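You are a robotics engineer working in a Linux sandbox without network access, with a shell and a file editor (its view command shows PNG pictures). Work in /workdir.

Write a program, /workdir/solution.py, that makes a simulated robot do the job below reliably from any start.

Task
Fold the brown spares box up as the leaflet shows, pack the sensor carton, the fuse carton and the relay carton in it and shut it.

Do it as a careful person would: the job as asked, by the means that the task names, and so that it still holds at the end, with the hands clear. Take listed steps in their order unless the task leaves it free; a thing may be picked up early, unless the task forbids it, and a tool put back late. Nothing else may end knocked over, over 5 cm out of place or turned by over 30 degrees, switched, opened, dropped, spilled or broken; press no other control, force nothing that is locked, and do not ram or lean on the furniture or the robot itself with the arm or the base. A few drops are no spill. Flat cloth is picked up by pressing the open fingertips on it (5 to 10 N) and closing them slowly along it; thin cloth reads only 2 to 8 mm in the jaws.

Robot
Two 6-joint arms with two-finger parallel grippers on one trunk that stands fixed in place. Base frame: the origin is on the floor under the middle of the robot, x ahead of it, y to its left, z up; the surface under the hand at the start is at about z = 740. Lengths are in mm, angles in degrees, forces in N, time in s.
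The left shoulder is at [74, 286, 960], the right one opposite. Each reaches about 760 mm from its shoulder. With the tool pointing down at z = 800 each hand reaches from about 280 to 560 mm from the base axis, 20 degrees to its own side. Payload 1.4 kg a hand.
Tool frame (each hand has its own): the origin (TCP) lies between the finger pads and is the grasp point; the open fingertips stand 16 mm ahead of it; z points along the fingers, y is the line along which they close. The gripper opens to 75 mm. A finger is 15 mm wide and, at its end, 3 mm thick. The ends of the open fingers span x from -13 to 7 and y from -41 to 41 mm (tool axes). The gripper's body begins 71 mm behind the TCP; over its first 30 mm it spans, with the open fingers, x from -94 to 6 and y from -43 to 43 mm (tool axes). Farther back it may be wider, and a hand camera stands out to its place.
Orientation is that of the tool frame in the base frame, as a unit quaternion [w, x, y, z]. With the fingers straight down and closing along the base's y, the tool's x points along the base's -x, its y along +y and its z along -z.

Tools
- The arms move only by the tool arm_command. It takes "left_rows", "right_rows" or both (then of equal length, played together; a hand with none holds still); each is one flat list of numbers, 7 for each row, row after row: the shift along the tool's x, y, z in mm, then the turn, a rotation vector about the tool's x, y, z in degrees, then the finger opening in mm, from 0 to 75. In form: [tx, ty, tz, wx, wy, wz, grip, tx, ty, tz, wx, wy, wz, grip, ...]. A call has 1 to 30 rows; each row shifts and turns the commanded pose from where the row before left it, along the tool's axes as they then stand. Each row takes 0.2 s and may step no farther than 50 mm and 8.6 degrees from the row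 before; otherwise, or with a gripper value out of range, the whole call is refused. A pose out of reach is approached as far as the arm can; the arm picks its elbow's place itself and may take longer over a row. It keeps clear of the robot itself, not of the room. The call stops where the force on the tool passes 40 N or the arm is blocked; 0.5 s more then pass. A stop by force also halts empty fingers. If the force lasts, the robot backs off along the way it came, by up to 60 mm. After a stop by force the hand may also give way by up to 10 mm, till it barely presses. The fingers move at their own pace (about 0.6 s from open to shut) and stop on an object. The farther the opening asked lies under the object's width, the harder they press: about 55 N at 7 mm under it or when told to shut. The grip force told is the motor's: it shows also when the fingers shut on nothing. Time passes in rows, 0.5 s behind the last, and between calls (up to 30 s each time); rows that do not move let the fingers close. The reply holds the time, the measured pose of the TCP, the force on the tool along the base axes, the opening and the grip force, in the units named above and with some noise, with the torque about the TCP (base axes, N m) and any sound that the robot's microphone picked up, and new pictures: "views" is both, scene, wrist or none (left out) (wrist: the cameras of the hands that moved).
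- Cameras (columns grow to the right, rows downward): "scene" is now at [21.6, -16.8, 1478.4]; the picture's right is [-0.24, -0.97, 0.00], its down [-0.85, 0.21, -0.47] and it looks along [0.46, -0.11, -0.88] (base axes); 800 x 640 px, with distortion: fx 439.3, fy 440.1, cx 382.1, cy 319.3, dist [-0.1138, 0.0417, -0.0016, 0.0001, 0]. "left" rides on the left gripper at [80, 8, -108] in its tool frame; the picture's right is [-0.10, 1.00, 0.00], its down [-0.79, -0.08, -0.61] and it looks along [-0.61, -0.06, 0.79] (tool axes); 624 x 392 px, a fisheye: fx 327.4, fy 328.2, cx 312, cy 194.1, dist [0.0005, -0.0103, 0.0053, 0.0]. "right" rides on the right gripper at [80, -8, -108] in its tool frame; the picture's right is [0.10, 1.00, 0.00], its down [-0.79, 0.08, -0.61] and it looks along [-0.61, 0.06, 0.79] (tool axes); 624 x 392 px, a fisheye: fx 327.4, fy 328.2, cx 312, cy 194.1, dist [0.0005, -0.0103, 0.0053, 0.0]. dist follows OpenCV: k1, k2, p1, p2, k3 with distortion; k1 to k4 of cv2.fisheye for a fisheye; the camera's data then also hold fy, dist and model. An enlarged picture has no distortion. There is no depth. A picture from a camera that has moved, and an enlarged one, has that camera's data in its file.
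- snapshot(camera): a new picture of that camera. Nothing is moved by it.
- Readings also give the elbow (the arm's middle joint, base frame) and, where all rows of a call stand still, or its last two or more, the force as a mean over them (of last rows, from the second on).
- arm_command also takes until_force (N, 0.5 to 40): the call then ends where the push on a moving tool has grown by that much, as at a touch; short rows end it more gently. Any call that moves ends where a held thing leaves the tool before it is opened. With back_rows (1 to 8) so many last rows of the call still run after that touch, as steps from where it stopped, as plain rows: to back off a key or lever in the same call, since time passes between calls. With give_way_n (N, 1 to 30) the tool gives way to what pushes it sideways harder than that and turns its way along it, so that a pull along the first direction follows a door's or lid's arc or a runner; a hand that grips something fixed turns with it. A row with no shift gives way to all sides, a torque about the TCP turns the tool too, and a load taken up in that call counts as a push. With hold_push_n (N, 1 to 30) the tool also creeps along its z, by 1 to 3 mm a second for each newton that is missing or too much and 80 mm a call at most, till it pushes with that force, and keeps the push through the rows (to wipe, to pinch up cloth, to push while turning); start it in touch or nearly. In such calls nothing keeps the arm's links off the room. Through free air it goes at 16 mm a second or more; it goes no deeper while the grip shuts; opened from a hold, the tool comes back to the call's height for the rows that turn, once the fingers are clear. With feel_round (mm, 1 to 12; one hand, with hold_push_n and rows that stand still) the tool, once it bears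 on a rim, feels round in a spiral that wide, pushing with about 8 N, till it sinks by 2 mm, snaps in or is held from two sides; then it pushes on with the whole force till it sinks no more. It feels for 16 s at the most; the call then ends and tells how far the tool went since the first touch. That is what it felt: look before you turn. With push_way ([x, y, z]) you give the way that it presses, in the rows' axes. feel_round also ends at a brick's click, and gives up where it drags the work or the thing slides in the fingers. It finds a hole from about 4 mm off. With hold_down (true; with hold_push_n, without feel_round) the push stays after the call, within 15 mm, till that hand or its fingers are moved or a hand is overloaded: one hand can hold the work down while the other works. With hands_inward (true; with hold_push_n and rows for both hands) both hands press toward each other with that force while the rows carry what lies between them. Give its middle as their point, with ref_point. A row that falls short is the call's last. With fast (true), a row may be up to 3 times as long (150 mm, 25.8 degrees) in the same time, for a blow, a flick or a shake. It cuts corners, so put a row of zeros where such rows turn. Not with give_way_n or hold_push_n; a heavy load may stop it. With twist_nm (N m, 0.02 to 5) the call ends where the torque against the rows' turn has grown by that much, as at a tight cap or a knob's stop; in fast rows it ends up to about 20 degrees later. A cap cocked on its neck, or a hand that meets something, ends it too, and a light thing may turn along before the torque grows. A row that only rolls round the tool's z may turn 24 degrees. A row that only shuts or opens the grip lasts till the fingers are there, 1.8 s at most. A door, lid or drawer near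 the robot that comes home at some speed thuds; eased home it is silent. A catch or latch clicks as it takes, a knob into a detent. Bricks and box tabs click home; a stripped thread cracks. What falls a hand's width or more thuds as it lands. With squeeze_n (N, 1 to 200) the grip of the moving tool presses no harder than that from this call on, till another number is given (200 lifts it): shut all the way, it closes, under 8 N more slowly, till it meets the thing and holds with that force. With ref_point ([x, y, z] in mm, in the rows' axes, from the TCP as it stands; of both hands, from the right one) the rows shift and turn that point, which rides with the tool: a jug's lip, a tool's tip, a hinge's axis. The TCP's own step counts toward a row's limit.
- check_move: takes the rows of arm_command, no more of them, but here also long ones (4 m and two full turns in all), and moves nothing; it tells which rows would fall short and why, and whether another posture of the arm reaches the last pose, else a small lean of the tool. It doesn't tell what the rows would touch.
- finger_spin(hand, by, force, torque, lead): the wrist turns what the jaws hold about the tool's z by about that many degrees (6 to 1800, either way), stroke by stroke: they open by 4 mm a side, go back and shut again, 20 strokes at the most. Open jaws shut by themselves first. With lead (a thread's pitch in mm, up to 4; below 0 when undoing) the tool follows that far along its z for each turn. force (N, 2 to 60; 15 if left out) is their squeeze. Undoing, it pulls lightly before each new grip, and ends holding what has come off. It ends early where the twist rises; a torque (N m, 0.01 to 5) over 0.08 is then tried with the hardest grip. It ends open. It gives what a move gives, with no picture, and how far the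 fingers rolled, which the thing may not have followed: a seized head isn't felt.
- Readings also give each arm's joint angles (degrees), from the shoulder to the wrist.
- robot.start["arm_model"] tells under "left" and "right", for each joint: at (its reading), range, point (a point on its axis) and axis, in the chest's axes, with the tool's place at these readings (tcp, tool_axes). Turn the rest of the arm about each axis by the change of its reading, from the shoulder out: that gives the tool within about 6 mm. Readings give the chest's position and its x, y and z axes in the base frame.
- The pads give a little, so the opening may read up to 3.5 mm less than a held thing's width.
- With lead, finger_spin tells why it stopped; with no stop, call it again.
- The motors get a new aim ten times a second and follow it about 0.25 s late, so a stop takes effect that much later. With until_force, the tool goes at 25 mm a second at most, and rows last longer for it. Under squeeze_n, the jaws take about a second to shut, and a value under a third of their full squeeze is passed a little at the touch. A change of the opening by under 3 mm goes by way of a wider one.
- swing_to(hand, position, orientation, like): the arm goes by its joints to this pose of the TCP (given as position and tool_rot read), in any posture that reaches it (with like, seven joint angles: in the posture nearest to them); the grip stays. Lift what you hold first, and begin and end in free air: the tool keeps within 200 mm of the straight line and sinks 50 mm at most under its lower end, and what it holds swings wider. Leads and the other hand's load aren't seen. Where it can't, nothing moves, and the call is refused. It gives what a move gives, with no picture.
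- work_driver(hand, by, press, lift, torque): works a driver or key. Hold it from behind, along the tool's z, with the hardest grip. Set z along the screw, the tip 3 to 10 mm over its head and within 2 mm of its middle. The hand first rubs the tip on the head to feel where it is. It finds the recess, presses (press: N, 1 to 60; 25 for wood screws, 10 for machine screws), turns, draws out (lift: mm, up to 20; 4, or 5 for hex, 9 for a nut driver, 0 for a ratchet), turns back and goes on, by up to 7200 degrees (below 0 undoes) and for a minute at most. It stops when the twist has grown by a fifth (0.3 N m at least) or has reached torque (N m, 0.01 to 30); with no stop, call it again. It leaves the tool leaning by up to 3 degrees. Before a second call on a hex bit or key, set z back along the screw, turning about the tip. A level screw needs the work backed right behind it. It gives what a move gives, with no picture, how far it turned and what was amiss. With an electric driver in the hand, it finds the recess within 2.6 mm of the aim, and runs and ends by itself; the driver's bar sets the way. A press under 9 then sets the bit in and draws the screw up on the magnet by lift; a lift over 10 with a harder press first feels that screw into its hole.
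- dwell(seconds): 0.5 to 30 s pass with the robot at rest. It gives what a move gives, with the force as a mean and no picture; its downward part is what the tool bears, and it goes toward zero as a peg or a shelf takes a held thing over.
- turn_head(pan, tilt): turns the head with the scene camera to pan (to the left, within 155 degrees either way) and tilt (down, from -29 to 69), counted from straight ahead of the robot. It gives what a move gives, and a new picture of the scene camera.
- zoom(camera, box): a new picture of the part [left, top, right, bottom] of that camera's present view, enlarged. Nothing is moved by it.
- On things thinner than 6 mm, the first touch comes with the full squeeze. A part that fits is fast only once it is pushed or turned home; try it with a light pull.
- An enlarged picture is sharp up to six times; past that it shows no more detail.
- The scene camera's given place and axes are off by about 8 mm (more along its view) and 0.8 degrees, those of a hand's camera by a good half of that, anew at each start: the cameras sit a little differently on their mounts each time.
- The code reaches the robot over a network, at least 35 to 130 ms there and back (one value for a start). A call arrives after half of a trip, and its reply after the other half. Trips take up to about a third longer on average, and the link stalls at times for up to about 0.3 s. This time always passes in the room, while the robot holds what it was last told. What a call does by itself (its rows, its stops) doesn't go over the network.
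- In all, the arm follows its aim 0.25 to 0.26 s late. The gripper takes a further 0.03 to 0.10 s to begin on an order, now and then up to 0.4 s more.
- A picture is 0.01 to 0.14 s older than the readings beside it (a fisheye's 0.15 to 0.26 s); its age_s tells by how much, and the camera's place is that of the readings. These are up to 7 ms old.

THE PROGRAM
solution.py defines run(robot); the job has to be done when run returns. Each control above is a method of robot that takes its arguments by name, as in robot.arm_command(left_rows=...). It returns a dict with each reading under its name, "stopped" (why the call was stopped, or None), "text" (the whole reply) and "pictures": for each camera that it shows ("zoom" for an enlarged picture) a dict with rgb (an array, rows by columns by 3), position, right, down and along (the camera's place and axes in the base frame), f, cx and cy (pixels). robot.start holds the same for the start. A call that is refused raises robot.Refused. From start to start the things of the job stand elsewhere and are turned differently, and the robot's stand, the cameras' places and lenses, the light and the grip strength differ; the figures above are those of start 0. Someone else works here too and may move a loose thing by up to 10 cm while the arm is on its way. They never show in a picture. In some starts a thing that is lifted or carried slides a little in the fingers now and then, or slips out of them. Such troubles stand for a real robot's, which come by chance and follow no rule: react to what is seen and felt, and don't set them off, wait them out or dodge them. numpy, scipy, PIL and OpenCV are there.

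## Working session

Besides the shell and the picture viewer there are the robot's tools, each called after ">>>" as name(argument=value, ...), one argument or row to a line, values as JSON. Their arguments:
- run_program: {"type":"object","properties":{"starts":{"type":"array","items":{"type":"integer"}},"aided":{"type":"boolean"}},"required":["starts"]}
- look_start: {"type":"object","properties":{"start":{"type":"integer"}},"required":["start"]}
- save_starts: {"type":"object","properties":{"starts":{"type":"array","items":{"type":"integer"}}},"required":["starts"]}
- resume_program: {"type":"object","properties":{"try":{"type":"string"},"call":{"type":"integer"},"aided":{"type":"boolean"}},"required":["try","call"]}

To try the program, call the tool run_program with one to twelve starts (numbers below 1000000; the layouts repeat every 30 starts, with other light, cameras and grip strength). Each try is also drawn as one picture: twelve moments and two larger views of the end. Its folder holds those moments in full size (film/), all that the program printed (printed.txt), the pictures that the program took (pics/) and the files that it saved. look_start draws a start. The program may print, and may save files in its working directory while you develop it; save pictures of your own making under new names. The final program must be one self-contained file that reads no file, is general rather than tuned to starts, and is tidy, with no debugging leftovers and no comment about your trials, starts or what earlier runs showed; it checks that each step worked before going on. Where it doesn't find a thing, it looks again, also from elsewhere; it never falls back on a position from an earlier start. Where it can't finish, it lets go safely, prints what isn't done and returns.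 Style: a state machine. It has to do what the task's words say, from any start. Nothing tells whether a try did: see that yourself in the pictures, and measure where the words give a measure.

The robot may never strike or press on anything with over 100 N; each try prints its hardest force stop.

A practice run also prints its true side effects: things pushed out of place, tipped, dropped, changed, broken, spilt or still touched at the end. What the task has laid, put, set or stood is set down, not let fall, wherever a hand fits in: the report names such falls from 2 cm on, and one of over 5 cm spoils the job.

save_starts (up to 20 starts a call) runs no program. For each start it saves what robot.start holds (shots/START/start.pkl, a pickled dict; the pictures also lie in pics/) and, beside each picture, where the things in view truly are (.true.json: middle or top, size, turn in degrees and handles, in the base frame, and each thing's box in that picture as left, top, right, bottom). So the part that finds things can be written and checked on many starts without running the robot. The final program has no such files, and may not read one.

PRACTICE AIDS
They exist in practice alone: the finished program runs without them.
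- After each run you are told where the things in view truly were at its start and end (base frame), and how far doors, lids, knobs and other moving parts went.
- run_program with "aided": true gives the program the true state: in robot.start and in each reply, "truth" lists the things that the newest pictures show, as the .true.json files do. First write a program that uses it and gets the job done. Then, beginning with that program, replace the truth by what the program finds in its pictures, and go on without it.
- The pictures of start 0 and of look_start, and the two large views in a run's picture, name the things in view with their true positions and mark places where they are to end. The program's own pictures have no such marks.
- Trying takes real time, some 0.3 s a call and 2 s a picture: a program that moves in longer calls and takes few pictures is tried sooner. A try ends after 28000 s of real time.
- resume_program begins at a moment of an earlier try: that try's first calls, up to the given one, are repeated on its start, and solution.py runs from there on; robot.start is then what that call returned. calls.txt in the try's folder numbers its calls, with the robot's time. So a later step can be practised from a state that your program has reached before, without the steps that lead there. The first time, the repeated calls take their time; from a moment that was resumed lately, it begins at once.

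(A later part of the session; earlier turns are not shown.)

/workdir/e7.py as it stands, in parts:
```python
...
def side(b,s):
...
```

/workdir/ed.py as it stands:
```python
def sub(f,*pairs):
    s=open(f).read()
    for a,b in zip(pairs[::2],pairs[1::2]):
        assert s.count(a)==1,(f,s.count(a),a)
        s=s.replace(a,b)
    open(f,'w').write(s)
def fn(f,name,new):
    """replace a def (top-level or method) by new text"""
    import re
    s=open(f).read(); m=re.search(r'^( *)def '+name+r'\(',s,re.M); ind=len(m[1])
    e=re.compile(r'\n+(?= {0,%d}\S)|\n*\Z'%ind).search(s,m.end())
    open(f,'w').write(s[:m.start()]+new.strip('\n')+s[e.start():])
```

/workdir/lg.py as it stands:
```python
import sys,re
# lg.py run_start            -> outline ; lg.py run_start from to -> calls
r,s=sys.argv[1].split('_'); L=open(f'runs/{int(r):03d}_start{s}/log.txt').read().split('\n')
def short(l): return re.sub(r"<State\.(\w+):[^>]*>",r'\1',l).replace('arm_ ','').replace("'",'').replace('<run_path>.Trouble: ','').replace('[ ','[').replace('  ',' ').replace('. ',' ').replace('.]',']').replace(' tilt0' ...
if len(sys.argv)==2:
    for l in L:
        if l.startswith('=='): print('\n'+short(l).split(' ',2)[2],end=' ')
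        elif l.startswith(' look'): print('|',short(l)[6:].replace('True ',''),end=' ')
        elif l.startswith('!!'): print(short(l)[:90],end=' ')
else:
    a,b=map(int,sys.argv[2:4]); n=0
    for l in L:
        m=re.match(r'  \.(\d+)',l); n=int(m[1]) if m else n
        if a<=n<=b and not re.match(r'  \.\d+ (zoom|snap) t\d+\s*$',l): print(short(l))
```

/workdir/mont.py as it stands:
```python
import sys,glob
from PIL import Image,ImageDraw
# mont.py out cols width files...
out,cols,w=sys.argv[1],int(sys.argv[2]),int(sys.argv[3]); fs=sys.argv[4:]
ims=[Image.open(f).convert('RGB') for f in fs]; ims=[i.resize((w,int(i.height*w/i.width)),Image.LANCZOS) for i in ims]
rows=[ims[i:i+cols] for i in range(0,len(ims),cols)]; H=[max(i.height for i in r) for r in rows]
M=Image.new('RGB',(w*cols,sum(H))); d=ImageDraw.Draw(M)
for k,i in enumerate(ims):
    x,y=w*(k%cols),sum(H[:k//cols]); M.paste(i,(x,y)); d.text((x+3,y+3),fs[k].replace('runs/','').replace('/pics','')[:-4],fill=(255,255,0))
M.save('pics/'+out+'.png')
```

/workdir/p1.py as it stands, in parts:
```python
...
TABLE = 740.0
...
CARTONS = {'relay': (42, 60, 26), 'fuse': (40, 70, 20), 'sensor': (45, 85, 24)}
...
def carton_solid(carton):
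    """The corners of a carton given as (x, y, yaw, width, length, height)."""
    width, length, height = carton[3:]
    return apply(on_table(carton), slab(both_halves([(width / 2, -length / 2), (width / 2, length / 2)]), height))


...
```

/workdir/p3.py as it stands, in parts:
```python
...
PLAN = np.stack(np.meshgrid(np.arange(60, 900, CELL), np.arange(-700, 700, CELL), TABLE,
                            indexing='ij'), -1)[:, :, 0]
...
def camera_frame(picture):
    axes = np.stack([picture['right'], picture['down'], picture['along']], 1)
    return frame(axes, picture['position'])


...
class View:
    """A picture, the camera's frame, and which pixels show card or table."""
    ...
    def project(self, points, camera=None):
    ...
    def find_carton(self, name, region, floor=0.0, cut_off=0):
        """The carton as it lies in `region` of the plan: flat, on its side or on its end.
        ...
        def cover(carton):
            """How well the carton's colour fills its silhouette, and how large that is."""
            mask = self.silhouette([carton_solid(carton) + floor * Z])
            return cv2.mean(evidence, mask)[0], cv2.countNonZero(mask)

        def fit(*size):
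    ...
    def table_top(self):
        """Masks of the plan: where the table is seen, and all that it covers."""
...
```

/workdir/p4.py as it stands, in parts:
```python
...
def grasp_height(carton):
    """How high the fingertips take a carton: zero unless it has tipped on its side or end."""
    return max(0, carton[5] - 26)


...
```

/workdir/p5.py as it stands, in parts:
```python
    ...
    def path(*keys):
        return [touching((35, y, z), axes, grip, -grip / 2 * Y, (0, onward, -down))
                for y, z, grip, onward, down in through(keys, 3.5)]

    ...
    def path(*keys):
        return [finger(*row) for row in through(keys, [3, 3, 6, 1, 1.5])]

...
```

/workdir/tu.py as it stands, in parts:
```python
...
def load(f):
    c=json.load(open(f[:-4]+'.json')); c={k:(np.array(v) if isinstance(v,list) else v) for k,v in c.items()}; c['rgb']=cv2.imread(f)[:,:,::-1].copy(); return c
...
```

```bash
cd /workdir && cat tu.py && cat tc.py | head -50 && sed -n '/def find_carton/,/^def /p' p3.py && sed -n '/^def carton_solid/,/^class/p' p1.py | head -30; grep -n "CARTONS" p1.py
```

```text
import pickle,json,time,sys,glob
for f in('p1','p2','p3'): exec(open('/workdir/'+f+'.py').read())
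np.set_printoptions(precision=1,suppress=True,linewidth=200)
def load(f):
    c=json.load(open(f[:-4]+'.json')); c={k:(np.array(v) if isinstance(v,list) else v) for k,v in c.items()}; c['rgb']=cv2.imread(f)[:,:,::-1].copy(); return c
KEYS={'FW':'front','WT':'top','IW':'inner','BW':'back','L':'lid','LF':'flap'}
for n,s in(('R',1),('L',-1)): KEYS.update({n+'S':('side',s),n+'FE':('ear',s,-1),n+'BE':('ear',s,1),n+'LW':('wing',s)})
SHORT={v:k for k,v in KEYS.items()}
def true_box(T):
    b=Box.flat()
    for t in T:
        n=t['name'].replace('brown spares box','').strip()
        if n=='': b=b.moved([*t['centre'][:2],t['yaw']+90])
        elif 'now' in t: b[KEYS[''.join(w[0] for w in n.split()).upper()]]=t['now']
    return b
def draw(v,b,col=(255,0,0),im=None):
    im=np.uint8(v.lens['rgb']).copy() if im is None else im
    for s in b.solids(): cv2.polylines(im,[np.int32(v.project(s[1::2])*16)],True,col,1,cv2.LINE_AA,4)
    return im
exec(open('tu.py').read())
ims=[]
for s in range(0,30):
    S=pickle.load(open(f'shots/{s}/start.pkl','rb')); o=[]
    for c in ('scene','left','right'):
        T={t['name']:t for t in json.load(open(f'shots/{s}/pics/000_{c}.true.json'))['things']}
        p=S['pictures'][c]; v=View(p,camera_frame(p))
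        if c=='scene': top=v.table_top()[1]
        for n in CARTONS:
            t=T.get(n+' carton'); t0=time.time(); x=v.find_carton(n,top)
            if not t:
                if x is not None: o.append('FALSE'+c+n)
                continue
            u=v.project(np.array(t['centre'])); h=36 if c=='scene' else 50
            a=cv2.resize(cv2.getRectSubPix(np.uint8(p['rgb']),(2*h,2*h),tuple(u)),(100,100))
            if x is not None:
                q=(v.project(apply(on_table(x),carton_corners(n)))-u)*50/h+49.5; cv2.polylines(a,[cv2.convexHull(np.int32(q*16))],True,(255,255,0),1,cv2.LINE_AA,4)
                o.append(c[0]+str(np.r_[x[:2]-t['centre'][:2],wrap(x[2]-90-t['yaw'],180)].round().astype(int)))
            ims.append(a)
    if s<0: print(s,*o,round(time.time()-t0,1))
cv2.imwrite('pics/a.png',np.vstack([np.hstack(ims[i:i+17]) for i in range(0,len(ims)-16,17)])[:,:,::-1])
    def find_carton(self, name, region, floor=0.0, cut_off=0):
        """The carton as it lies in `region` of the plan: flat, on its side or on its end.
        No more than `cut_off` pixels of it may be beyond the picture's border."""
        width, length, height = CARTONS[name]
        tint = self.plan(self.tints[name], floor + height * 0.7) * region
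        _, share, _, (column, row) = cv2.minMaxLoc(cv2.GaussianBlur(tint, (0, 0), length / CELL / 3))
        if share < 0.15:
            return None
        filled = cv2.morphologyEx(np.uint8(self.tints[name]), cv2.MORPH_CLOSE, disc(7))
        ground = cv2.morphologyEx(np.abs(self.evidence), cv2.MORPH_OPEN, disc(5))
        evidence = np.float32(np.where(filled, 1, -0.5 * ground))

        def cover(carton):
            """How well the carton's colour fills its silhouette, and how large that is."""
            mask = self.silhouette([carton_solid(carton) + floor * Z])
            return cv2.mean(evidence, mask)[0], cv2.countNonZero(mask)

        def fit(*size):
            def score(place):
                return cover((*place.values(), *size))[0]

            x, y, _ = PLAN[row, column]
            starts = sorted(({'x': x, 'y': y, 'yaw': yaw} for yaw in range(0, 180, 15)), key=score)
            places = [climb(score, start, [{'x': 4}, {'y': 4}, {'yaw': 6}]) for start in starts[-3:]]
            return np.array([*max(places, key=score).values(), *size])

        flat = fit(width, length, height)
        tipped = max(fit(height, length, width), fit(height, width, length), key=lambda c: np.prod(cover(c)))
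        carton = tipped if np.prod(cover(tipped)) > 1.05 * np.prod(cover(flat)) else flat
        pixels = self.project(carton_solid(carton) + floor * Z)
        whole = (pixels > -cut_off).all() and (pixels - cut_off < evidence.shape[::-1]).all()
        return carton if whole and cover(carton)[0] > 0.4 else None

    def table_top(self):
        """Masks of the plan: where the table is seen, and all that it covers."""
        blue = np.abs(self.browness) < 0.2
        blue &= self.rgb[..., 2] > 0.45 * np.median(self.rgb[..., 2][blue])
        seen = cv2.morphologyEx(np.uint8(self.plan(blue) > 0.5), cv2.MORPH_CLOSE, disc(3))
        broad = cv2.morphologyEx(seen, cv2.MORPH_OPEN, disc(15))
        _, labels, stats, _ = cv2.connectedComponentsWithStats(broad)
        areas = stats[:, cv2.CC_STAT_AREA]
        parts = np.argwhere((labels > 0) & (areas[labels] > 0.1 * areas[1:].max(initial=0)))
        if not len(parts):
            raise Trouble('the table is not in view')
        return seen > 0, paint(seen.shape, [parts[:, ::-1]]) > 0

    def blank_edges(self, camera, reach):
        """Points of the flat blank's outline, where the picture shows them, and the
        direction across the edge; `camera` is given in the box frame."""
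        facing = ((camera[:3, 3] - EDGE_POINTS) * EDGE_NORMALS).sum(1) > 0
        points = EDGE_POINTS + np.outer(~facing, CARD * Z)
        pixels = self.project(points, camera)

        def offset(other):
            return self.project(other, camera) - pixels

        across = offset(points + np.cross(Z, EDGE_NORMALS))[:, ::-1] * [-1, 1]
        across *= (np.sign((offset(points + EDGE_NORMALS) * across).sum(1))
                   / np.linalg.norm(across, axis=1))[:, None]
        thickness = np.abs((offset(EDGE_POINTS + CARD * Z) * across).sum(1))
        steps = np.arange(-reach - 1, reach + 1.1, 0.5)

        def profile(layer, shift, smooth):
            line = pixels[:, None] + (steps + np.reshape(shift, (-1, 1)))[..., None] * across[:, None]
            return uniform_filter1d(sample(layer, line), smooth, axis=1)

        rise = np.gradient(profile(self.rgb[..., 2], 0, 3), axis=1)
        valid = ((profile(self.evidence, -2.5 - thickness, 5) > 0.5)
                 & (profile(self.evidence, 2.5, 5) < -0.4) & (np.abs(steps) <= reach) & (rise > 1))
        kept = np.nonzero(valid.any(1))[0]
        peak = (rise * valid)[kept].argmax(1)
        before, top, after = (rise[kept, peak + shift] for shift in (-1, 0, 1))
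        found = steps[peak] + 0.5 * np.clip((before - after) / (2 * (before - 2 * top + after) - 1e-6), -1, 1)
        return points[kept], pixels[kept] + found[:, None] * across[kept], across[kept]

    def align(self, camera_for, spread, reaches):
        """The six values for which camera_for(values) sees the flat blank as the
        picture does, with their covariance; None if its outline is not matched."""
        values = np.zeros(6)
        for reach in reaches:
            points, pixels, across = self.blank_edges(camera_for(values), reach)
            if len(points) < 40:
                return None

            def misfit(values):
                gaps = ((self.project(points, camera_for(values)) - pixels) * across).sum(1)
                gaps = gaps / max(1, reach / 4)
                return np.r_[2 * np.sign(gaps) * np.sqrt(np.log1p(gaps ** 2)), values / spread]

            fit = least_squares(misfit, values, x_scale=spread, max_nfev=20)
            values = fit.x
        if np.median(np.abs(fit.fun[:-6])) > 0.9 or np.abs(values / spread).max() > 4.5:
            return None
        return values, np.linalg.inv(fit.jac.T @ fit.jac)


def calibrate_mount(arm, pictures):
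def carton_solid(carton):
    """The corners of a carton given as (x, y, yaw, width, length, height)."""
    width, length, height = carton[3:]
    return apply(on_table(carton), slab(both_halves([(width / 2, -length / 2), (width / 2, length / 2)]), height))


def panel_frames(angles, floor=np.eye(4)):
    """Where each panel of the flat blank has gone with these hinge angles."""
    frames = {None: floor}
    for name, panel in PANELS.items():
        frames[name] = frames[panel.parent]
        if angles.get(name):
            hinge = np.array([*panel.hinge, CARD / 2])
            frames[name] = frames[name] @ about(hinge, heading(panel.outward - 90), angles[name])
    return frames


class Box(dict):
138:CARTONS = {'relay': (42, 60, 26), 'fuse': (40, 70, 20), 'sensor': (45, 85, 24)}
```

```bash
cd /workdir && ls runs/096_start58/pics | tr '\n' ' '; echo; ls runs/096_start58 | grep -v ck_ | grep -v look_ | tr '\n' ' '; echo; head -c 600 runs/096_start58/pics/$(ls runs/096_start58/pics | grep json | head -1); echo; nproc; python lg.py 96_58 | tail -25
```

```text
000_left.json 000_left.png 000_right.json 000_right.png 000_scene.json 000_scene.png 002_scene.json 002_scene.png 003_right.json 003_right.png 004_right.json 004_right.png 013_scene.json 013_scene.png 014_right.json 014_right.png 016_right.json 016_right.png 017_right.json 017_right.png 026_scene.json 026_scene.png 033_zoom.json 033_zoom.png 034_left.json 034_left.png 034_right.json 034_right.png 035_left.json 035_left.png 035_right.json 035_right.png 038_zoom.json 038_zoom.png 045_zoom.json 045_zoom.png 049_zoom.json 049_zoom.png 053_zoom.json 053_zoom.png 056_zoom.json 056_zoom.png 067_zoom.json 067_zoom.png 078_zoom.json 078_zoom.png 091_zoom.json 091_zoom.png 104_zoom.json 104_zoom.png 112_zoom.json 112_zoom.png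 116_zoom.json 116_zoom.png 129_zoom.json 129_zoom.png 134_zoom.json 134_zoom.png 142_zoom.json 142_zoom.png 151_zoom.json 151_zoom.png 159_zoom.json 159_zoom.png 168_zoom.json 168_zoom.png 176_zoom.json 176_zoom.png 182_zoom.json 182_zoom.png 191_zoom.json 191_zoom.png 198_zoom.json 198_zoom.png 206_zoom.json 206_zoom.png 211_zoom.json 211_zoom.png 213_scene.json 213_scene.png 214_left.json 214_left.png 215_left.json 215_left.png 221_zoom.json 221_zoom.png 222_scene.json 222_scene.png 223_right.json 223_right.png 224_right.json 224_right.png 230_zoom.json 230_zoom.png 231_scene.json 231_scene.png 232_right.json 232_right.png 233_right.json 233_right.png 239_zoom.json 239_zoom.png 245_zoom.json 245_zoom.png 261_zoom.json 261_zoom.png 271_zoom.json 271_zoom.png 282_zoom.json 282_zoom.png 292_zoom.json 292_zoom.png 303_zoom.json 303_zoom.png 313_zoom.json 313_zoom.png 
calls.txt film film.png log.txt pics printed.txt solution.py 
{"position": [200.7, 190.0, 1125.9], "right": [0.1059, 0.9944, 0.0099], "down": [0.7784, -0.0892, 0.6214], "along": [0.6188, -0.0582, -0.7834], "f": 327.4, "cx": 312.0, "cy": 194.1, "fy": 328.2, "dist": [0.0005, -0.0103, 0.0053, 0.0], "model": "fisheye", "age_s": 0.233}
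2
square 0 t275 ck84 | 0.97 [410  0 -0] [-6 6 1] RS=91/91 LS=92/91 
roll 0 t286 ck85 | 0.97 [408 -6 -1] [-6 6 1] FW=90/89 WT=0/88 IW=0/91 
(carry, CREASE_BACK) 0 t324 ck98 | 0.98 [350  4  0] [-5 6 0] BW=-0/0 
crease back 0 t336 ck101 | 0.98 [330 -3  0] [-4 5 0] BW=14/14 
(wing, 1) 0 t357 ck110 | 0.98 [327 -5  0] [-5 5 0] BW=14/14 RLW=45/45 
(overfold, 1) 0 t380 ck116 | 0.98 [327 -5  1] [-5 5 1] BW=13/14 RLW=97/100 
(wing, -1) 0 t402 ck123 | 0.98 [323 -4 -0] [-5 5 0] BW=13/14 LLW=44/45 
(overfold, -1) 0 t424 ck131 | 0.98 [322 -4 -0] [-4 5 0] BW=13/14 LLW=97/98 
(carry, FOLD_FLAP) 0 t444 ck140 | 0.98 [392 110 -90] [-6 6 0] BW=14/14 
flap 0 t460 ck143 | 0.98 [393 108 -90] [-7 6 0] BW=14/14 LF=44/46 
overfold flap 0 t484 ck151 | 0.97 [393 109 -90] [-7 6 0] BW=14/14 LF=60/63 
raise lid 0 t501 ck160 | 0.98 [393 108 -90] [-7 6 0] BW=44/45 L=7/5 
(carry, PACK) 0 t525 ck167 | 0.98 [384  8 -2] [-4 6 0] BW=44/44 
(pack, sensor) 0 t540 ck170 | 0.98 [384  8 -2] [-4 6 0] 
(pack, fuse) 0 t563 ck179 | 0.98 [385  8 -2] [-5 6 0] 
(pack, relay) 0 t585 ck188 !! TROUBLE stopped in row 18 (right hand): the held thing left the tool; the commanded pos 
(trouble, PACK) 0 t603 ck188 | 0.98 [385  8 -2] [-5 6 0] 
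(carry, SHUT) 0 t604 ck199 | 0.98 [389 -21 -87] [-5 5 -0] BW=42/43 
shut 0 t623 ck202 | 0.98 [388 -15 -87] [-5 6 1] BW=86/86 L=85/85 LF=86/89 
press lid 0 t669 ck217 | 0.98 [388 -15 -87] [-5 6 1] BW=86/86 L=86/85 
press lid 1 t688 ck227 | 0.98 [388 -16 -88] [-5 6 0] BW=86/86 L=85/86 
press lid 2 t707 ck237 | 0.98 [388 -16 -88] [-5 6 0] BW=86/86 L=86/86 
press lid 3 t725 ck247 | 0.98 [388 -16 -88] [-5 6 0] BW=86/86 L=86/86 
press lid 4 t743 ck257 | 0.98 [388 -16 -88] [-5 6 0] BW=86/86 L=86/86 
press lid 5 t762 ck267 
```

```bash
cd /workdir && cat p2.py
```

```text
# -------------------------------------------------------------------- arms

TIP = 16.0
WRIST_TO_TIP = np.array([44.0, 0.0, 166.3 + TIP])
UPPER_ARM, FOREARM, WRIST = np.array([0, 0, 264.0]), np.array([245, 0, 60.0]), 74.0
JOINT_LOW = np.array([-145, -85, 24, -86, -86, -115])
JOINT_HIGH = np.array([145, 115, 172, 86, 86, 115])
JOINT_STIFFNESS = np.array([85, 85, 90, 25, 22, 10])
JOINT_FRICTION = np.array([0.4, 1.0, 0.85, 0.9, 0.85, 0.85])
JOINT_DROOP = np.array([0, 0.2, 0, 0.2, 0, 0])
MAX_JOINT_LEAD, MAX_TOOL_LEAD = 9.0, 128.0
# The hand's outermost corners, from the fingertips.
HAND_CORNERS = np.array([(x, y * side, z) for side in SIDES
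                         for x, y, z in ((86, 14, -138), (-94, 43, -88), (6, 43, -88), (0, 24, 0))])
BODY_SLACK, HOLDING = 12.0, 6.0

# A way point: the middle of the fingertips, the tool's axes, the opening, and
# the force that the fingertips are to exert there.
Way = namedtuple('Way', 'tip axes grip push', defaults=(0, (0, 0, 0)))
STILL = Way(None, None, None, None)
Row = namedtuple('Row', 'numbers way')


def pointing(face, lean=0, toward=None):
    """Tool axes with the fingers down and the gripper's body toward heading
    `face`; the fingertips lean by `lean` toward heading `toward`."""
    toward = face if toward is None else toward
    return turn(heading(toward - 90), lean) @ turn(Z, face) @ np.diag([-1.0, 1, -1])


def touching(point, axes, grip, spot, push=(0, 0, 0)):
    """The way point that brings `spot` of the hand (tool axes) to `point`."""
    return Way(np.asarray(point, float) - axes @ spot, axes, grip, push)


def mirror(way, side):
    """A way point of the right hand, as the hand on `side` would do it."""
    if side == RIGHT:
        return way
    flip = np.diag([-1.0, 1, 1])
    return Way(None if way.tip is None else flip @ way.tip,
               None if way.axes is None else flip @ way.axes @ np.diag([1.0, -1, 1]),
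               way.grip, None if way.push is None else flip @ way.push)


def carried(way, transform):
    """The way point after the frame it is given in has been moved."""
    rotation = transform[:3, :3]
    return Way(None if way.tip is None else apply(transform, way.tip),
               None if way.axes is None else rotation @ way.axes,
               way.grip, None if way.push is None else rotation @ way.push)


def body_gap(pose):
    """How far a hand at this pose stays ahead of the robot's own body."""
    x, _, z = apply(pose, HAND_CORNERS).T
    return (x - np.interp(z, [900, 1020], [185, 140])).min()


class Arm:
    """One arm: its kinematics, its calibration and the pose it was last given."""

    def __init__(self, side, reply):
        self.name = 'right' if side == RIGHT else 'left'
        self.shoulder = np.array([60.0, -300.0 * side, 960.0])
        self.joint_error, self.base_error = np.zeros(6), np.zeros(3)
        self.given_mount = np.linalg.inv(self.reading(reply)) @ camera_frame(reply['pictures'][self.name])
        self.mount = self.given_mount
        self.way = Way(None, None, reply[self.name + '_grip_width'])
        self.restart(reply)

    def reading(self, reply):
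        """The frame of the fingertips as the motors tell it."""
        w, *vector = reply[self.name + '_tool_rot']
        size = np.linalg.norm(vector)
        axes = turn(np.array(vector) / size, 2 * np.degrees(np.arctan2(size, w)))
        return frame(axes, reply[self.name + '_position'] + TIP * axes[:, 2])

    def true_pose(self, reply):
        pose = self.forward(self.inverse(self.reading(reply)) + self.joint_error)[0]
        pose[:3, 3] += self.base_error
        return pose

    def restart(self, reply):
        """Take up the plan from where the arm has come to rest."""
        self.aim = self.reading(reply)
        self.drift = np.zeros(6)
        self.settle(reply)

    def settle(self, reply):
        pose = self.true_pose(reply)
        self.way = Way(pose[:3, 3], pose[:3, :3], self.way.grip, np.zeros(3))
        self.joints = self.inverse(self.reading(reply))

    def forward(self, joints):
        """The fingertips' frame, and its shift (mm) and turn per radian of each joint."""
        links = (20 * X, UPPER_ARM, FOREARM, WRIST * X, 0 * X, 0 * X)
        axes, point, pivots = np.eye(3), self.shoulder, []
        for axis, angle, link in zip((Z, Y, Y, Y, Z, X), joints - [0, 0, 90, 0, 0, 0], links):
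            pivots.append((axes @ axis, point))
            axes = axes @ turn(axis, angle)
            point = point + axes @ link
        axes = axes @ turn(Y, 90)
        tip = point + axes @ WRIST_TO_TIP
        turns, points = map(np.array, zip(*pivots))
        return frame(axes, tip), np.hstack([np.cross(turns, tip - points), turns]).T

    def inverse(self, pose):
        wrist = pose[:3, 3] - pose[:3, :3] @ WRIST_TO_TIP - self.shoulder
        yaw = np.arctan2(wrist[1], wrist[0])
        hand = turn(Z, -np.degrees(yaw)) @ pose[:3, :3] @ turn(Y, -90)
        pitch = np.pi / 2 - np.arctan2(hand[0, 0], -hand[2, 0])
        swing, roll = np.arcsin(hand[1, 0]), np.arctan2(-hand[1, 2], hand[1, 1])
        out = np.hypot(*wrist[:2]) - 20 - WRIST * np.cos(pitch)
        up = wrist[2] + WRIST * np.sin(pitch)
        upper, fore, reach = UPPER_ARM[2], np.linalg.norm(FOREARM), np.hypot(out, up)

        def corner(a, b, opposite):
            return np.arccos(np.clip((a * a + b * b - opposite ** 2) / (2 * a * b), -1, 1))

        lift = np.arctan2(out, up) - corner(upper, reach, fore)
        elbow = np.pi + np.arctan2(FOREARM[2], FOREARM[0]) - corner(upper, fore, reach)
        return np.degrees([yaw, lift, elbow, pitch + np.pi / 2 - lift - elbow, swing, roll])

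    def joints_for(self, tip, axes):
        """The readings that put the fingertips truly there, or None if out of reach."""
        joints = self.inverse(frame(axes, tip - self.base_error)) - self.joint_error
        if (joints < JOINT_LOW).any() or (joints > JOINT_HIGH).any():
            return None
        return joints if body_gap(self.forward(joints)[0]) > -BODY_SLACK else None

    def nearest_joints(self, tip, axes, most=60):
        """Like joints_for, but the tool leans by up to `most` to get there."""
        across = np.cross(tip - self.shoulder, Z)
        across /= np.linalg.norm(across)
        for lean in sorted(range(-most, most + 1), key=abs):
            joints = self.joints_for(tip, turn(across, lean) @ axes)
            if joints is not None:
                return joints
        return None

    def resolve(self, way):
        """Fill in what a way point leaves as it is."""
        return Way(*(old if new is None else new for old, new in zip(self.way, way)))

    def aim_for(self, way):
        """The pose to command so that the soft joints reach `way` and exert its push."""
        joints = self.nearest_joints(way.tip, way.axes)
        if joints is None:
            raise Trouble(f'the {self.name} hand cannot reach {np.round(way.tip)}')
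        self.drift = np.clip(self.drift + (joints - self.joints) / 0.12, -1, 1)
        self.way, self.joints = way, joints
        lever = self.forward(joints)[1][:3]
        lead = lever.T @ way.push / 1000 / JOINT_STIFFNESS
        excess = max(1, np.linalg.norm(lever @ lead) / MAX_TOOL_LEAD,
                     np.degrees(np.abs(lead).max()) / MAX_JOINT_LEAD)
        joints = joints + np.degrees(lead) / excess + JOINT_FRICTION * self.drift - JOINT_DROOP
        pose = self.forward(np.clip(joints, JOINT_LOW - 2, JOINT_HIGH + 2))[0]
        return frame(origin=max(0, -body_gap(pose)) * X) @ pose

    def step_to(self, pose):
        """The shift of the TCP (base axes) and the turn (tool axes) from the last aim."""
        shift = apply(pose, -TIP * Z) - apply(self.aim, -TIP * Z)
        return shift, turn_vector(self.aim[:3, :3].T @ pose[:3, :3])

    def rows_needed(self, pose):
        shift, rotation = self.step_to(pose)
        return 1 + int(max(np.linalg.norm(shift) / 49.5, np.linalg.norm(rotation) / 8.5))

    def rows_to(self, pose, count):
        shift, rotation = self.step_to(pose)
        axes, self.aim = self.aim[:3, :3], pose
        return [Row([*(axes @ turn(rotation, row / count)).T @ shift / count,
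                     *rotation / count, np.clip(self.way.grip, 0, 75)], self.way) for row in range(count)]


class Hands:
    """Moves both arms along way points."""

    ROW_SHIFT, ROW_TURN, ROW_PUSH, ROWS_PER_CALL = 25.0, 6.0, 8.0, 30

    def __init__(self, robot):
        self.robot, self.reply = robot, robot.start
        self.arms = {side: Arm(side, robot.start) for side in SIDES}
        self.clicks = 0
        self.laden = None
        self.astray = set()

    def plan(self, paths):
        rows = {side: [] for side in paths}
        for index in range(max(map(len, paths.values()))):
            legs, count = {}, 1
            for side, path in paths.items():
                start = self.arms[side].way
                end = self.arms[side].resolve(path[min(index, len(path) - 1)])
                rotation = turn_vector(start.axes.T @ end.axes)
                legs[side] = start, end, rotation
                count = max(count, np.linalg.norm(end.tip - start.tip) / self.ROW_SHIFT,
                            np.linalg.norm(rotation) / self.ROW_TURN,
                            np.linalg.norm(end.push - start.push) / self.ROW_PUSH)
            for part in span(0, count, 1) / count:
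                aims = {side: self.arms[side].aim_for(Way(
                    start.tip + (end.tip - start.tip) * part, start.axes @ turn(rotation, part),
                    start.grip + (end.grip - start.grip) * part,
                    start.push + (end.push - start.push) * part))
                    for side, (start, end, rotation) in legs.items()}
                needed = max(self.arms[side].rows_needed(aim) for side, aim in aims.items())
                for side, aim in aims.items():
                    rows[side] += self.arms[side].rows_to(aim, needed)
        return rows

    def follow(self, paths, work=np.eye(4), retries=2, **options):
        """Play each hand's way points, given in the frame `work`, side by side. Where a
        jolt stops a hand that is pressing or bending card, the rest is tried again."""
        paths = {side: [carried(way, work) for way in path] for side, path in paths.items() if path}
        paths = {**{side: [STILL] for side, arm in self.arms.items() if arm.way.push.any()}, **paths}
        before = {side: dict(vars(self.arms[side])) for side in paths}
        try:
            rows = self.plan(paths)
        except Trouble:
            for side in paths:
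                vars(self.arms[side]).update(before[side])
            raise
        total = max(map(len, rows.values()))
        for first in range(0, total, self.ROWS_PER_CALL):
            last = first + self.ROWS_PER_CALL
            stop = self.send({side: rows[side][first:last] for side in rows}, options if last >= total else {})
            if not stop:
                continue
            where = re.search(r'row (\d+)', stop)
            if where and retries:
                rest = {side: [row.way for row in rows[side][first + int(where[1]) - 1:]] for side in rows}
                pressing = any(np.linalg.norm(path[0].push) > 8 for path in rest.values() if path)
                if ('the force' in stop and pressing and retries > 1) or ('held thing left' in stop and not self.laden):
                    return self.follow(rest, retries=retries - 1, **options)
            raise Trouble(stop)
        if self.astray:
            raise Trouble('a hand fell short of its way')
        return None

    def send(self, rows, options):
        """Play these rows; returns why they were stopped, if they were."""
        lists = {self.arms[side].name + '_rows': np.ravel([row.numbers for row in rows[side]]).tolist()
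                 for side in rows}
        try:
            self.reply = self.robot.arm_command(**lists, **options)
        except self.robot.Refused as refusal:
            self.astray.update(SIDES)
            stop = str(refusal)
        else:
            self.clicks += (self.reply.get('heard') or '').count('click')
            self.astray.update(side for side in rows
                               if f'{self.arms[side].name} hand out of reach' in self.reply['text'])
            stop = self.reply['stopped']
        if stop:
            for arm in self.arms.values():
                arm.restart(self.reply)
        return stop

    def player(self, work, side=RIGHT):
        """A function that plays paths written for the right hand leading and the
        left one helping; with side LEFT it plays their mirror image."""
        def play(lead=(), helper=(), **options):
            self.follow({side: [mirror(way, side) for way in lead],
                         -side: [mirror(way, side) for way in helper]}, work, **options)
        return play

    def both(self, path, work, **options):
        """The right hand follows the path and the left one its mirror image."""
        self.player(work)(path, [mirror(way, LEFT) for way in path], **options)

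    def wait(self, seconds):
        self.reply = self.robot.dwell(seconds=seconds)

    def height(self, side, spot=(0, 0, 0)):
        """How far above the table a spot of the hand (tool axes) has come to rest."""
        return apply(self.arms[side].true_pose(self.reply), spot)[2] - TABLE

    def correct_height(self, side, surface):
        """Where a pressing fingertip reads well below the surface, correct the readings and say so."""
        error = surface - self.height(side)
        if error > 4:
            self.arms[side].base_error = self.arms[side].base_error + error * Z
        return error > 4

    def opening(self, side):
        return self.reply[self.arms[side].name + '_grip_width']

    def squeeze(self, side):
        return self.reply[self.arms[side].name + '_gripper_force']

    def resume_aim(self, arm):
        """Give the arm its aim outright, after rows that it could not follow."""
        rotation = np.radians(turn_vector(arm.aim[:3, :3]))
        half = np.linalg.norm(rotation) / 2
        try:
            self.reply = self.robot.swing_to(
                hand=arm.name, position=apply(arm.aim, -TIP * Z).tolist(),
                orientation=np.r_[np.cos(half), rotation * np.sin(half) / (2 * half)].tolist(),
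                like=self.reply[arm.name + '_joint angles'])
        except self.robot.Refused:
            arm.restart(self.reply)

    def let_go(self):
        """Set down what is carried, stop pushing, open the fingers and draw them clear."""
        astray, self.astray = self.astray, set()
        if self.laden:
            tip, axes, grip, _ = self.arms[self.laden].way
            side, self.laden = self.laden, None
            if self.squeeze(side) > HOLDING:
                self.follow({side: [Way((*tip[:2], z), axes, grip) for z in span(tip[2], TABLE, 6)]})
        paths = {}
        for side, arm in self.arms.items():
            tip, axes, grip, _ = arm.way
            wide, back = min(75, grip + 20), tip - 40 * axes[:, 2]
            paths[side] = [Way(tip, axes, grip), Way(tip, axes, wide), STILL, Way(back, axes, wide),
                           Way((*back[:2], np.clip(back[2], TABLE + 110, TABLE + 220)), axes, wide)]
        self.follow(paths)
        for side in astray:
            self.resume_aim(self.arms[side])
```

```bash
cd /workdir && cat > /tmp/tt.py <<'E'
import pickle,json,time,sys,glob,os
os.chdir('/workdir')
src=open('tu.py').read()
exec(src.replace("exec(open('/workdir/'+f+'.py').read())","exec(open('/workdir/'+f+'.py').read().replace('        pixels = self.project(carton_solid(carton) + floor * Z)','        self.ratio=np.prod(cover(tipped))/max(1e-6,np.prod(cover(flat)));self.cv=cover(flat)[0]\\n        pixels = self.project(carton_solid(carton) + floor * Z)'))"))
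for run in sys.argv[1:]:
    d=f'runs/096_start{run}/'
    p=load(d+'pics/002_scene.png'); v=View(p,camera_frame(p)); top=v.table_top()[1]
    out={'scene':[],'hand':[]}; bad=[]
    for f in sorted(glob.glob(d+'pics/*.png')):
        b=os.path.basename(f)[:-4]
        if b.startswith('000') or 'zoom' in b: continue
        if 'scene' not in b and os.path.exists(d+'pics/'+b[:3]+'_left.png') and os.path.exists(d+'pics/'+b[:3]+'_right.png'): continue
        p=load(f); v=View(p,camera_frame(p))
        for n in CARTONS:
            reg=top
            if 'scene' not in b:
                c=v.camera; aim=c[:3,3]+c[:3,2]*(TABLE-c[2,3])/c[2,2]
                reg=top&(np.linalg.norm(PLAN[...,:2]-aim[:2],axis=-1)<110)
            t0=time.time(); x=v.find_carton(n,reg,cut_off=0 if 'scene' in b else 60)
            if x is not None:
                out['scene' if 'scene' in b else 'hand'].append(round(v.ratio,2))
                if v.ratio>0.99: bad.append((b,n,round(v.ratio,2),round(v.cv,2),x[:2].round()))
    print(run,{k:(len(o),min(o),float(np.median(o)),max(o)) for k,o in out.items()},bad,round(time.time()-t0,1),flush=True)
E
(python /tmp/tt.py 34 35 37 45 50 52 > /tmp/o1 2>&1 &  python /tmp/tt.py 53 55 56 57 58 59 > /tmp/o2 2>&1; wait); cat /tmp/o1 /tmp/o2 | sed 's/np.float64//g; s/array//g'
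```

```text
34 {'scene': (15, (0.78), 0.89, (0.99)), 'hand': (9, (0.66), 0.79, (0.97))} [] 0.0
35 {'scene': (30, (0.79), 1.0, (1.07)), 'hand': (10, (0.68), 0.755, (0.8))} [('002_scene', 'relay', (1.03), 0.63, ([ 513., -317.])), ('002_scene', 'sensor', (1.0), 0.59, ([348., 178.])), ('004_scene', 'relay', (1.03), 0.62, ([ 508., -314.])), ('004_scene', 'sensor', (1.0), 0.6, ([348., 178.])), ('006_scene', 'relay', (1.07), 0.53, ([ 506., -312.])), ('006_scene', 'fuse', (1.01), 0.9, ([ 484., -480.])), ('006_scene', 'sensor', (1.0), 0.59, ([348., 178.])), ('018_scene', 'relay', (1.03), 0.61, ([ 510., -314.])), ('020_scene', 'relay', (1.03), 0.63, ([ 508., -314.])), ('022_scene', 'fuse', (1.01), 0.9, ([ 484., -480.])), ('033_scene', 'relay', (1.03), 0.62, ([ 372., -358.])), ('035_scene', 'relay', (1.01), 0.63, ([ 370., -359.])), ('244_scene', 'relay', (1.02), 0.61, ([ 372., -360.])), ('253_scene', 'relay', (1.04), 0.6, ([ 372., -358.])), ('253_scene', 'fuse', (1.0), 0.89, ([ 484., -480.])), ('262_scene', 'relay', (1.02), 0.61, ([ 372., -361.]))] 0.0
37 {'scene': (21, (0.76), 0.93, (1.13)), 'hand': (13, (0.64), 0.72, (1.01))} [('002_scene', 'relay', (1.06), 0.49, ([ 490., -278.])), ('003_right', 'relay', (1.01), 0.62, ([ 512., -295.])), ('013_scene', 'relay', (1.03), 0.51, ([ 497., -282.])), ('222_scene', 'relay', (1.13), 0.46, ([ 344., -434.])), ('233_scene', 'relay', (1.08), 0.46, ([ 344., -434.])), ('242_scene', 'relay', (1.08), 0.47, ([ 344., -434.]))] 0.0
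45 {'scene': (20, (0.66), 0.855, (0.95)), 'hand': (11, (0.6), 0.74, (0.86))} [] 0.0
50 {'scene': (21, (0.75), 0.98, (1.02)), 'hand': (12, (0.64), 0.715, (0.79))} [('002_scene', 'relay', (1.01), 0.58, ([ 252., -270.])), ('013_scene', 'relay', (1.01), 0.74, ([ 354., -344.])), ('024_scene', 'relay', (1.01), 0.75, ([ 354., -344.])), ('036_scene', 'relay', (1.01), 0.74, ([ 354., -344.])), ('234_scene', 'relay', (1.02), 0.73, ([ 354., -344.])), ('243_scene', 'relay', (1.01), 0.72, ([ 354., -344.])), ('252_scene', 'relay', (1.02), 0.71, ([ 354., -344.])), ('252_scene', 'sensor', (1.0), 0.55, ([389.,  40.]))] 0.0
52 {'scene': (20, (0.81), 1.01, (1.05)), 'hand': (14, (0.66), 0.78, (0.89))} [('002_scene', 'relay', (1.01), 0.57, ([ 390., -174.])), ('002_scene', 'sensor', (1.04), 0.64, ([463., 392.])), ('013_scene', 'relay', (1.01), 0.56, ([ 388., -172.])), ('013_scene', 'sensor', (1.05), 0.55, ([456., 387.])), ('024_scene', 'relay', (1.03), 0.55, ([ 443., -352.])), ('024_scene', 'sensor', (1.04), 0.52, ([461., 392.])), ('219_scene', 'relay', (1.05), 0.55, ([ 438., -348.])), ('221_scene', 'relay', (1.04), 0.53, ([ 438., -348.])), ('221_scene', 'sensor', (1.04), 0.65, ([464., 392.])), ('231_scene', 'relay', (1.0), 0.52, ([ 442., -350.])), ('231_scene', 'sensor', (1.01), 0.54, ([359.,  61.])), ('240_scene', 'relay', (1.02), 0.57, ([ 442., -350.]))] 0.0
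53 {'scene': (18, (0.85), 0.935, (1.06)), 'hand': (12, (0.61), 0.755, (0.89))} [('002_scene', 'relay', (1.04), 0.71, ([ 448., -396.])), ('014_scene', 'relay', (1.03), 0.72, ([ 444., -393.])), ('025_scene', 'relay', (1.03), 0.73, ([ 444., -393.])), ('232_scene', 'relay', (1.02), 0.53, ([ 448., -396.])), ('232_scene', 'sensor', (1.06), 0.5, ([380.,  45.])), ('241_scene', 'relay', (1.02), 0.58, ([ 448., -396.]))] 0.0
55 {'scene': (23, (0.78), 0.87, (0.97)), 'hand': (16, (0.72), 0.8, (1.03))} [('003_right', 'relay', (1.01), 0.91, ([ 515., -174.])), ('004_right', 'relay', (1.03), 0.93, ([ 518., -173.]))] 0.0
56 {'scene': (20, (0.83), 1.0, (1.02)), 'hand': (11, (0.67), 0.76, (1.06))} [('002_scene', 'fuse', (1.02), 0.83, ([ 526., -210.])), ('002_scene', 'sensor', (1.0), 0.58, ([593., 342.])), ('013_scene', 'relay', (1.01), 0.72, ([ 368., -364.])), ('013_scene', 'fuse', (1.01), 0.83, ([ 526., -210.])), ('013_scene', 'sensor', (1.0), 0.58, ([593., 342.])), ('025_scene', 'relay', (1.0), 0.72, ([ 368., -364.])), ('025_scene', 'sensor', (1.0), 0.59, ([594., 342.])), ('217_scene', 'relay', (1.01), 0.72, ([ 368., -364.])), ('219_scene', 'relay', (1.01), 0.73, ([ 368., -364.])), ('220_left', 'sensor', (1.06), 0.51, ([587., 366.])), ('229_scene', 'relay', (1.0), 0.72, ([ 368., -364.])), ('238_scene', 'relay', (1.01), 0.72, ([ 368., -364.]))] 0.0
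57 {'scene': (25, (0.77), 0.88, (0.97)), 'hand': (13, (0.63), 0.73, (0.84))} [] 0.0
58 {'scene': (18, (0.78), 1.005, (1.1)), 'hand': (11, (0.61), 0.76, (1.26))} [('002_scene', 'relay', (1.1), 0.57, ([ 408., -253.])), ('002_scene', 'sensor', (1.01), 0.67, ([492., 380.])), ('013_scene', 'relay', (1.04), 0.68, ([ 372., -346.])), ('013_scene', 'sensor', (1.0), 0.66, ([492., 380.])), ('014_right', 'fuse', (1.24), 0.83, ([540., -44.])), ('016_right', 'fuse', (1.26), 0.77, ([503., -57.])), ('026_scene', 'relay', (1.04), 0.68, ([ 372., -346.])), ('026_scene', 'sensor', (1.01), 0.67, ([492., 380.])), ('213_scene', 'relay', (1.05), 0.67, ([ 370., -346.])), ('213_scene', 'sensor', (1.03), 0.51, ([492., 382.])), ('222_scene', 'relay', (1.03), 0.69, ([ 372., -346.])), ('231_scene', 'relay', (1.03), 0.68, ([ 372., -346.]))] 0.0
59 {'scene': (19, (0.73), 0.98, (1.03)), 'hand': (10, (0.58), 0.71, (0.84))} [('002_scene', 'relay', (1.01), 0.71, ([ 378., -348.])), ('012_scene', 'relay', (1.02), 0.71, ([ 416., -378.])), ('022_scene', 'relay', (1.02), 0.68, ([ 414., -376.])), ('226_scene', 'relay', (1.03), 0.69, ([ 416., -376.])), ('235_scene', 'relay', (1.03), 0.69, ([ 414., -378.])), ('235_scene', 'sensor', (1.0), 0.49, ([398.,  46.])), ('237_scene', 'relay', (1.03), 0.69, ([ 414., -376.])), ('237_scene', 'sensor', (0.99), 0.5, ([398.,  46.])), ('246_scene', 'relay', (1.02), 0.69, ([ 415., -376.]))] 0.0
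```

```bash
cd /workdir && python mont.py a 2 620 runs/096_start58/pics/014_right.png runs/096_start58/pics/016_right.png runs/096_start58/pics/239_zoom.png runs/096_start56/pics/220_left.png; grep -l "held thing left" runs/0[89]*/log.txt | while read f; do echo $f $(awk '/^==/{s=$2} /TROUBLE.*held thing left/{printf "%s ", s}' $f); done | awk 'NF>1'
```

```text
runs/093_start61/log.txt CLEAR
runs/096_start58/log.txt PACK
```

View /workdir/pics/a.png

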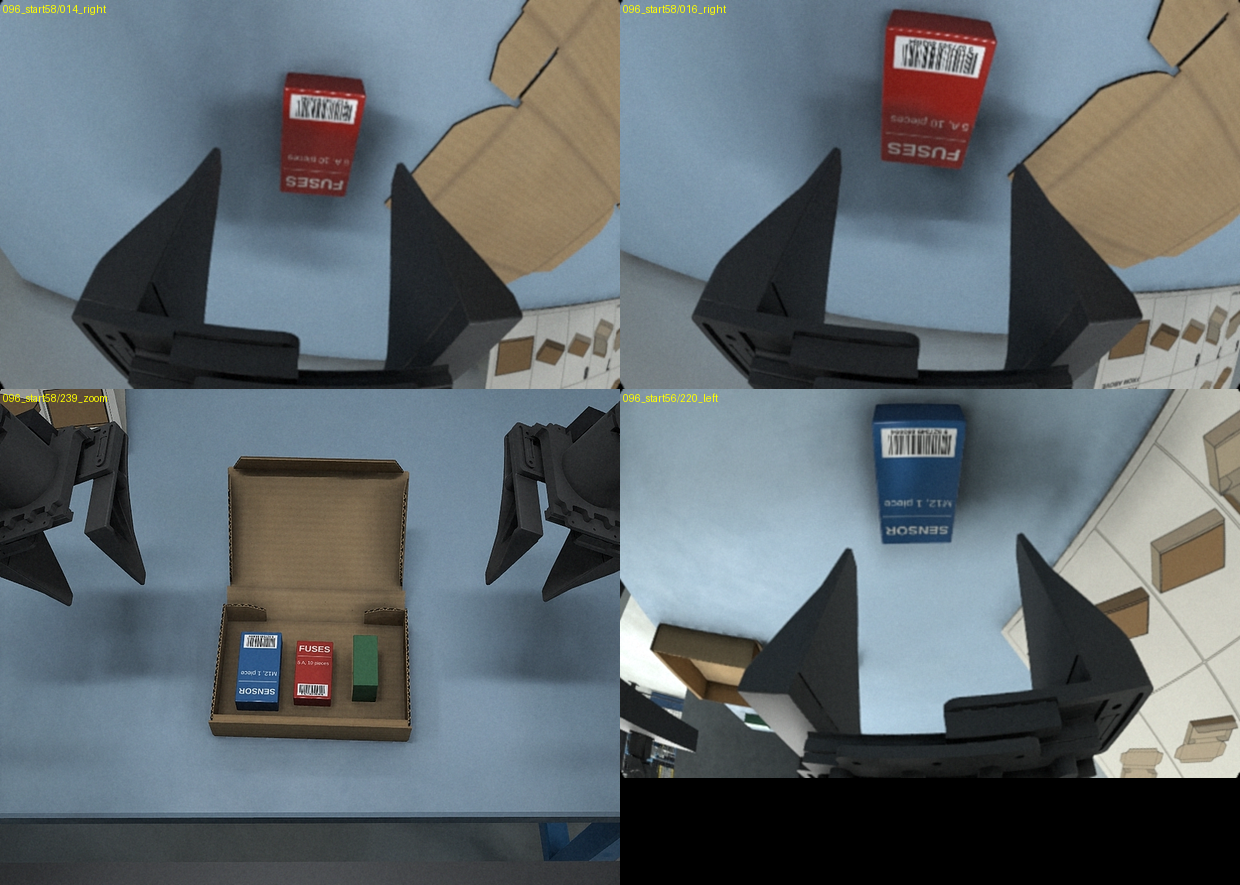

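```bash
cd /workdir && cat > /tmp/e.py <<'E'
from ed import *
sub('p3.py',"""        flat = fit(width, length, height)
        tipped = max(fit(height, length, width), fit(height, width, length), key=lambda c: np.prod(cover(c)))
""","""        flat, tipped = fit(width, length, height), fit(height, length, width)
""","""flat, on its side or on its end.""","""flat or on its side.""")
sub('p4.py',"has tipped on its side or end.","has tipped on its side.")
E
PYTHONPATH=. python /tmp/e.py
(python /tmp/tt.py 34 35 37 45 50 52 > /tmp/o1 2>&1 &  python /tmp/tt.py 53 55 56 57 58 59 > /tmp/o2 2>&1; wait); cat /tmp/o1 /tmp/o2 | sed 's/np.float64//g; s/array//g' | cut -c1-200
cat > /tmp/t2.py <<'E'
exec(open('/tmp/tt.py').read().split('for run in')[0])
for f in ('239','245'):
    p=load(f'runs/096_start58/pics/{f}_zoom.png'); v=View(p,camera_frame(p))
    for n in CARTONS:
        x=v.find_carton(n,np.ones(PLAN.shape[:2]),3); print(f,n,x,v.ratio,v.cv)
E
python /tmp/t2.py
```

```text
34 {'scene': (15, (0.65), 0.88, (0.99)), 'hand': (9, (0.58), 0.67, (0.93))} [] 0.0
35 {'scene': (30, (0.63), 1.0, (1.07)), 'hand': (10, (0.57), 0.675, (0.79))} [('002_scene', 'relay', (1.03), 0.63, ([ 513., -317.])), ('002_scene', 'sensor', (1.0), 0.59, ([348., 178.])), ('004_scene'
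37 {'scene': (21, (0.67), 0.86, (1.13)), 'hand': (13, (0.63), 0.69, (1.01))} [('002_scene', 'relay', (1.06), 0.49, ([ 490., -278.])), ('003_right', 'relay', (1.01), 0.62, ([ 512., -295.])), ('013_scen
45 {'scene': (20, (0.66), 0.83, (0.94)), 'hand': (11, (0.57), 0.65, (0.81))} [] 0.0
50 {'scene': (21, (0.66), 0.95, (1.02)), 'hand': (12, (0.61), 0.645, (0.73))} [('013_scene', 'relay', (1.01), 0.74, ([ 354., -344.])), ('024_scene', 'relay', (1.01), 0.75, ([ 354., -344.])), ('036_sce
52 {'scene': (20, (0.62), 0.935, (1.05)), 'hand': (14, (0.61), 0.74, (0.89))} [('002_scene', 'sensor', (1.04), 0.64, ([463., 392.])), ('013_scene', 'sensor', (1.05), 0.55, ([456., 387.])), ('024_scene
53 {'scene': (18, (0.67), 0.85, (0.96)), 'hand': (12, (0.6), 0.655, (0.89))} [] 0.0
55 {'scene': (23, (0.7), 0.86, (0.97)), 'hand': (16, (0.65), 0.71, (1.03))} [('003_right', 'relay', (1.01), 0.91, ([ 515., -174.])), ('004_right', 'relay', (1.03), 0.93, ([ 518., -173.]))] 0.0
56 {'scene': (20, (0.67), 0.9199999999999999, (1.01)), 'hand': (11, (0.62), 0.66, (1.06))} [('002_scene', 'sensor', (1.0), 0.58, ([593., 342.])), ('013_scene', 'relay', (1.01), 0.72, ([ 368., -364.]))
57 {'scene': (25, (0.67), 0.85, (0.97)), 'hand': (13, (0.63), 0.66, (0.84))} [] 0.0
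58 {'scene': (18, (0.63), 1.005, (1.1)), 'hand': (11, (0.6), 0.72, (1.1))} [('002_scene', 'relay', (1.1), 0.57, ([ 408., -253.])), ('002_scene', 'sensor', (1.01), 0.67, ([492., 380.])), ('013_scene', 
59 {'scene': (19, (0.64), 0.84, (1.03)), 'hand': (10, (0.58), 0.645, (0.76))} [('002_scene', 'relay', (1.01), 0.71, ([ 378., -348.])), ('012_scene', 'relay', (1.02), 0.71, ([ 416., -378.])), ('022_sce
239 relay [390.5 -45.   -4.5  26.   60.   42. ] 1.4357787591159226 0.4332550793676941
239 fuse [390.5  10.5  -1.5  40.   70.   20. ] 0.6437246963562754 0.8326510955935468
239 sensor [391.  70.   0.  45.  85.  24.] 0.7420395160269653 0.6042088355790338
245 relay [348.  -22.   92.2  42.   60.   26. ] 1.003259447313243 0.788825394985877
245 fuse [393.5 -17.   91.5  40.   70.   20. ] 0.8355792609942 0.8506644741922677
245 sensor [450.5 -15.5  90.8  24.   85.   45. ] 1.0757149913452577 0.5198204504100459
```

```bash
cd /workdir && sed -i 's/> 1.05 \* np.prod(cover(flat))/> 1.2 * np.prod(cover(flat))/' p3.py && ls runs/096_start58/ck_1[89]* runs/096_start35/ck_2[34]* && python lg.py 96_58 188 199 | cut -c1-260; python lg.py 96_35 | tail -14
```

```text
runs/096_start35/ck_230.pkl
runs/096_start35/ck_233.pkl
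runs/096_start35/ck_24.pkl
runs/096_start35/ck_248.pkl
runs/096_start58/ck_188.pkl
runs/096_start58/ck_19.pkl
runs/096_start58/ck_197.pkl
runs/096_start58/ck_199.pkl
 .188 t582 r[-1 4 86] e[-3 4 -4] F[1 1 -2] g50/0 s[391, 61, 755, -2, 0] box[390  3 -2]
 .189 t585 r[174 -15 199] e[-1 1 -1] F[0 -1 -3] g50/0 l[-178 -23 202] e[-4 2 3] F[0 1 -1] g55/0 
 look True 0.98 [385  8 -2] [-5 6 0]
== PACK (pack, relay) 0 t585 ck188
 .192 t589 r[356 -4 66] e[0 2 1] F[-1 1 2] g75/0 
 .193 t591 r[357 -13 40] e[-2 1 0] F[-1 0 2] g75/0 
 .194 t596 r[355 -14 -1] e[-3 -1 0] F[1 0 7] g41/46 r[367, -352, 753, -1, 0]
 .195 t597 r[356 -9 43] e[-1 5 3] F[0 -1 -2] g41/46 r[371, -352, 795, -1, 1]
 .196 t601 r[57 -2 50] e[-2 -2 52] F[2 -1 -2] g36/0 !stopped in row 18 (right hand): the held thing left the tool; the commanded pose is now the measured one r[389, -52, 764, 87, 90]
!! TROUBLE stopped in row 18 (right hand): the held thing left the tool; the commanded pose is now the measured one
 .197 t603 r[52 -4 116] e[-5 6 6] F[0 1 -2] g56/0 l[-195 -24 221] e[-1 0 1] F[0 4 2] g75/0 
== PACK (trouble, PACK) 0 t603 ck188
 .198 t604 r[177 -9 205] e[1 6 5] F[1 -1 -2] g56/0 l[-173 -24 200] e[1 1 1] F[-1 0 2] g75/0 
 look True 0.98 [385  8 -2] [-5 6 0]
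== SHUT (carry, SHUT) 0 t604 ck199
(pack, sensor) 0 t618 ck201 | 0.98 [384  6 -2] [10 -2 0] 
(pack, fuse) 0 t640 ck210 | 0.98 [384  6 -2] [10 -2 0] 
(pack, relay) 0 t664 ck219 | 0.98 [384  2 -2] [10 -2 -0] 
(carry, SHUT) 0 t686 ck230 | 0.98 [396 -24 -88] [9 -2 0] BW=40/42 
shut 0 t705 ck233 | 0.97 [398 -20 -87] [8 -2 0] BW=52/52 L=51/52 LF=48/44 
shut 1 t753 ck248 !! TROUBLE a hand fell short of its way 
(trouble, SHUT) 0 t794 ck248 | 0.97 [398 -56 -87] [8 -2 0] BW=52/51 L=52/52 LF=56/45 
(carry, SHUT) 1 t796 ck262 | 0.96 [402 -29 -88] [8 -2 0] BW=49/50 
shut 2 t811 ck267 | 0.96 [404 -42 -89] [10 -2 -0] BW=53/52 L=50/53 LF=56/43 
shut 3 t856 ck283 | 0.97 [404 -48 -90] [8 -2 0] BW=53/52 L=54/54 LF=37/42 
shut 4 t900 ck298 | 0.98 [406 -50 -90] [8 -2 0] BW=53/52 L=54/54 LF=38/42 
shut 5 t943 ck313 | 0.97 [403 -84 -90] [9 -2 0] BW=53/52 L=52/54 LF=44/41 
(carry, SHUT) 2 t981 ck324 | 0.97 [395 -24 -89] [9 -2 -0] BW=52/51 
shut 6 t997 ck329 
```

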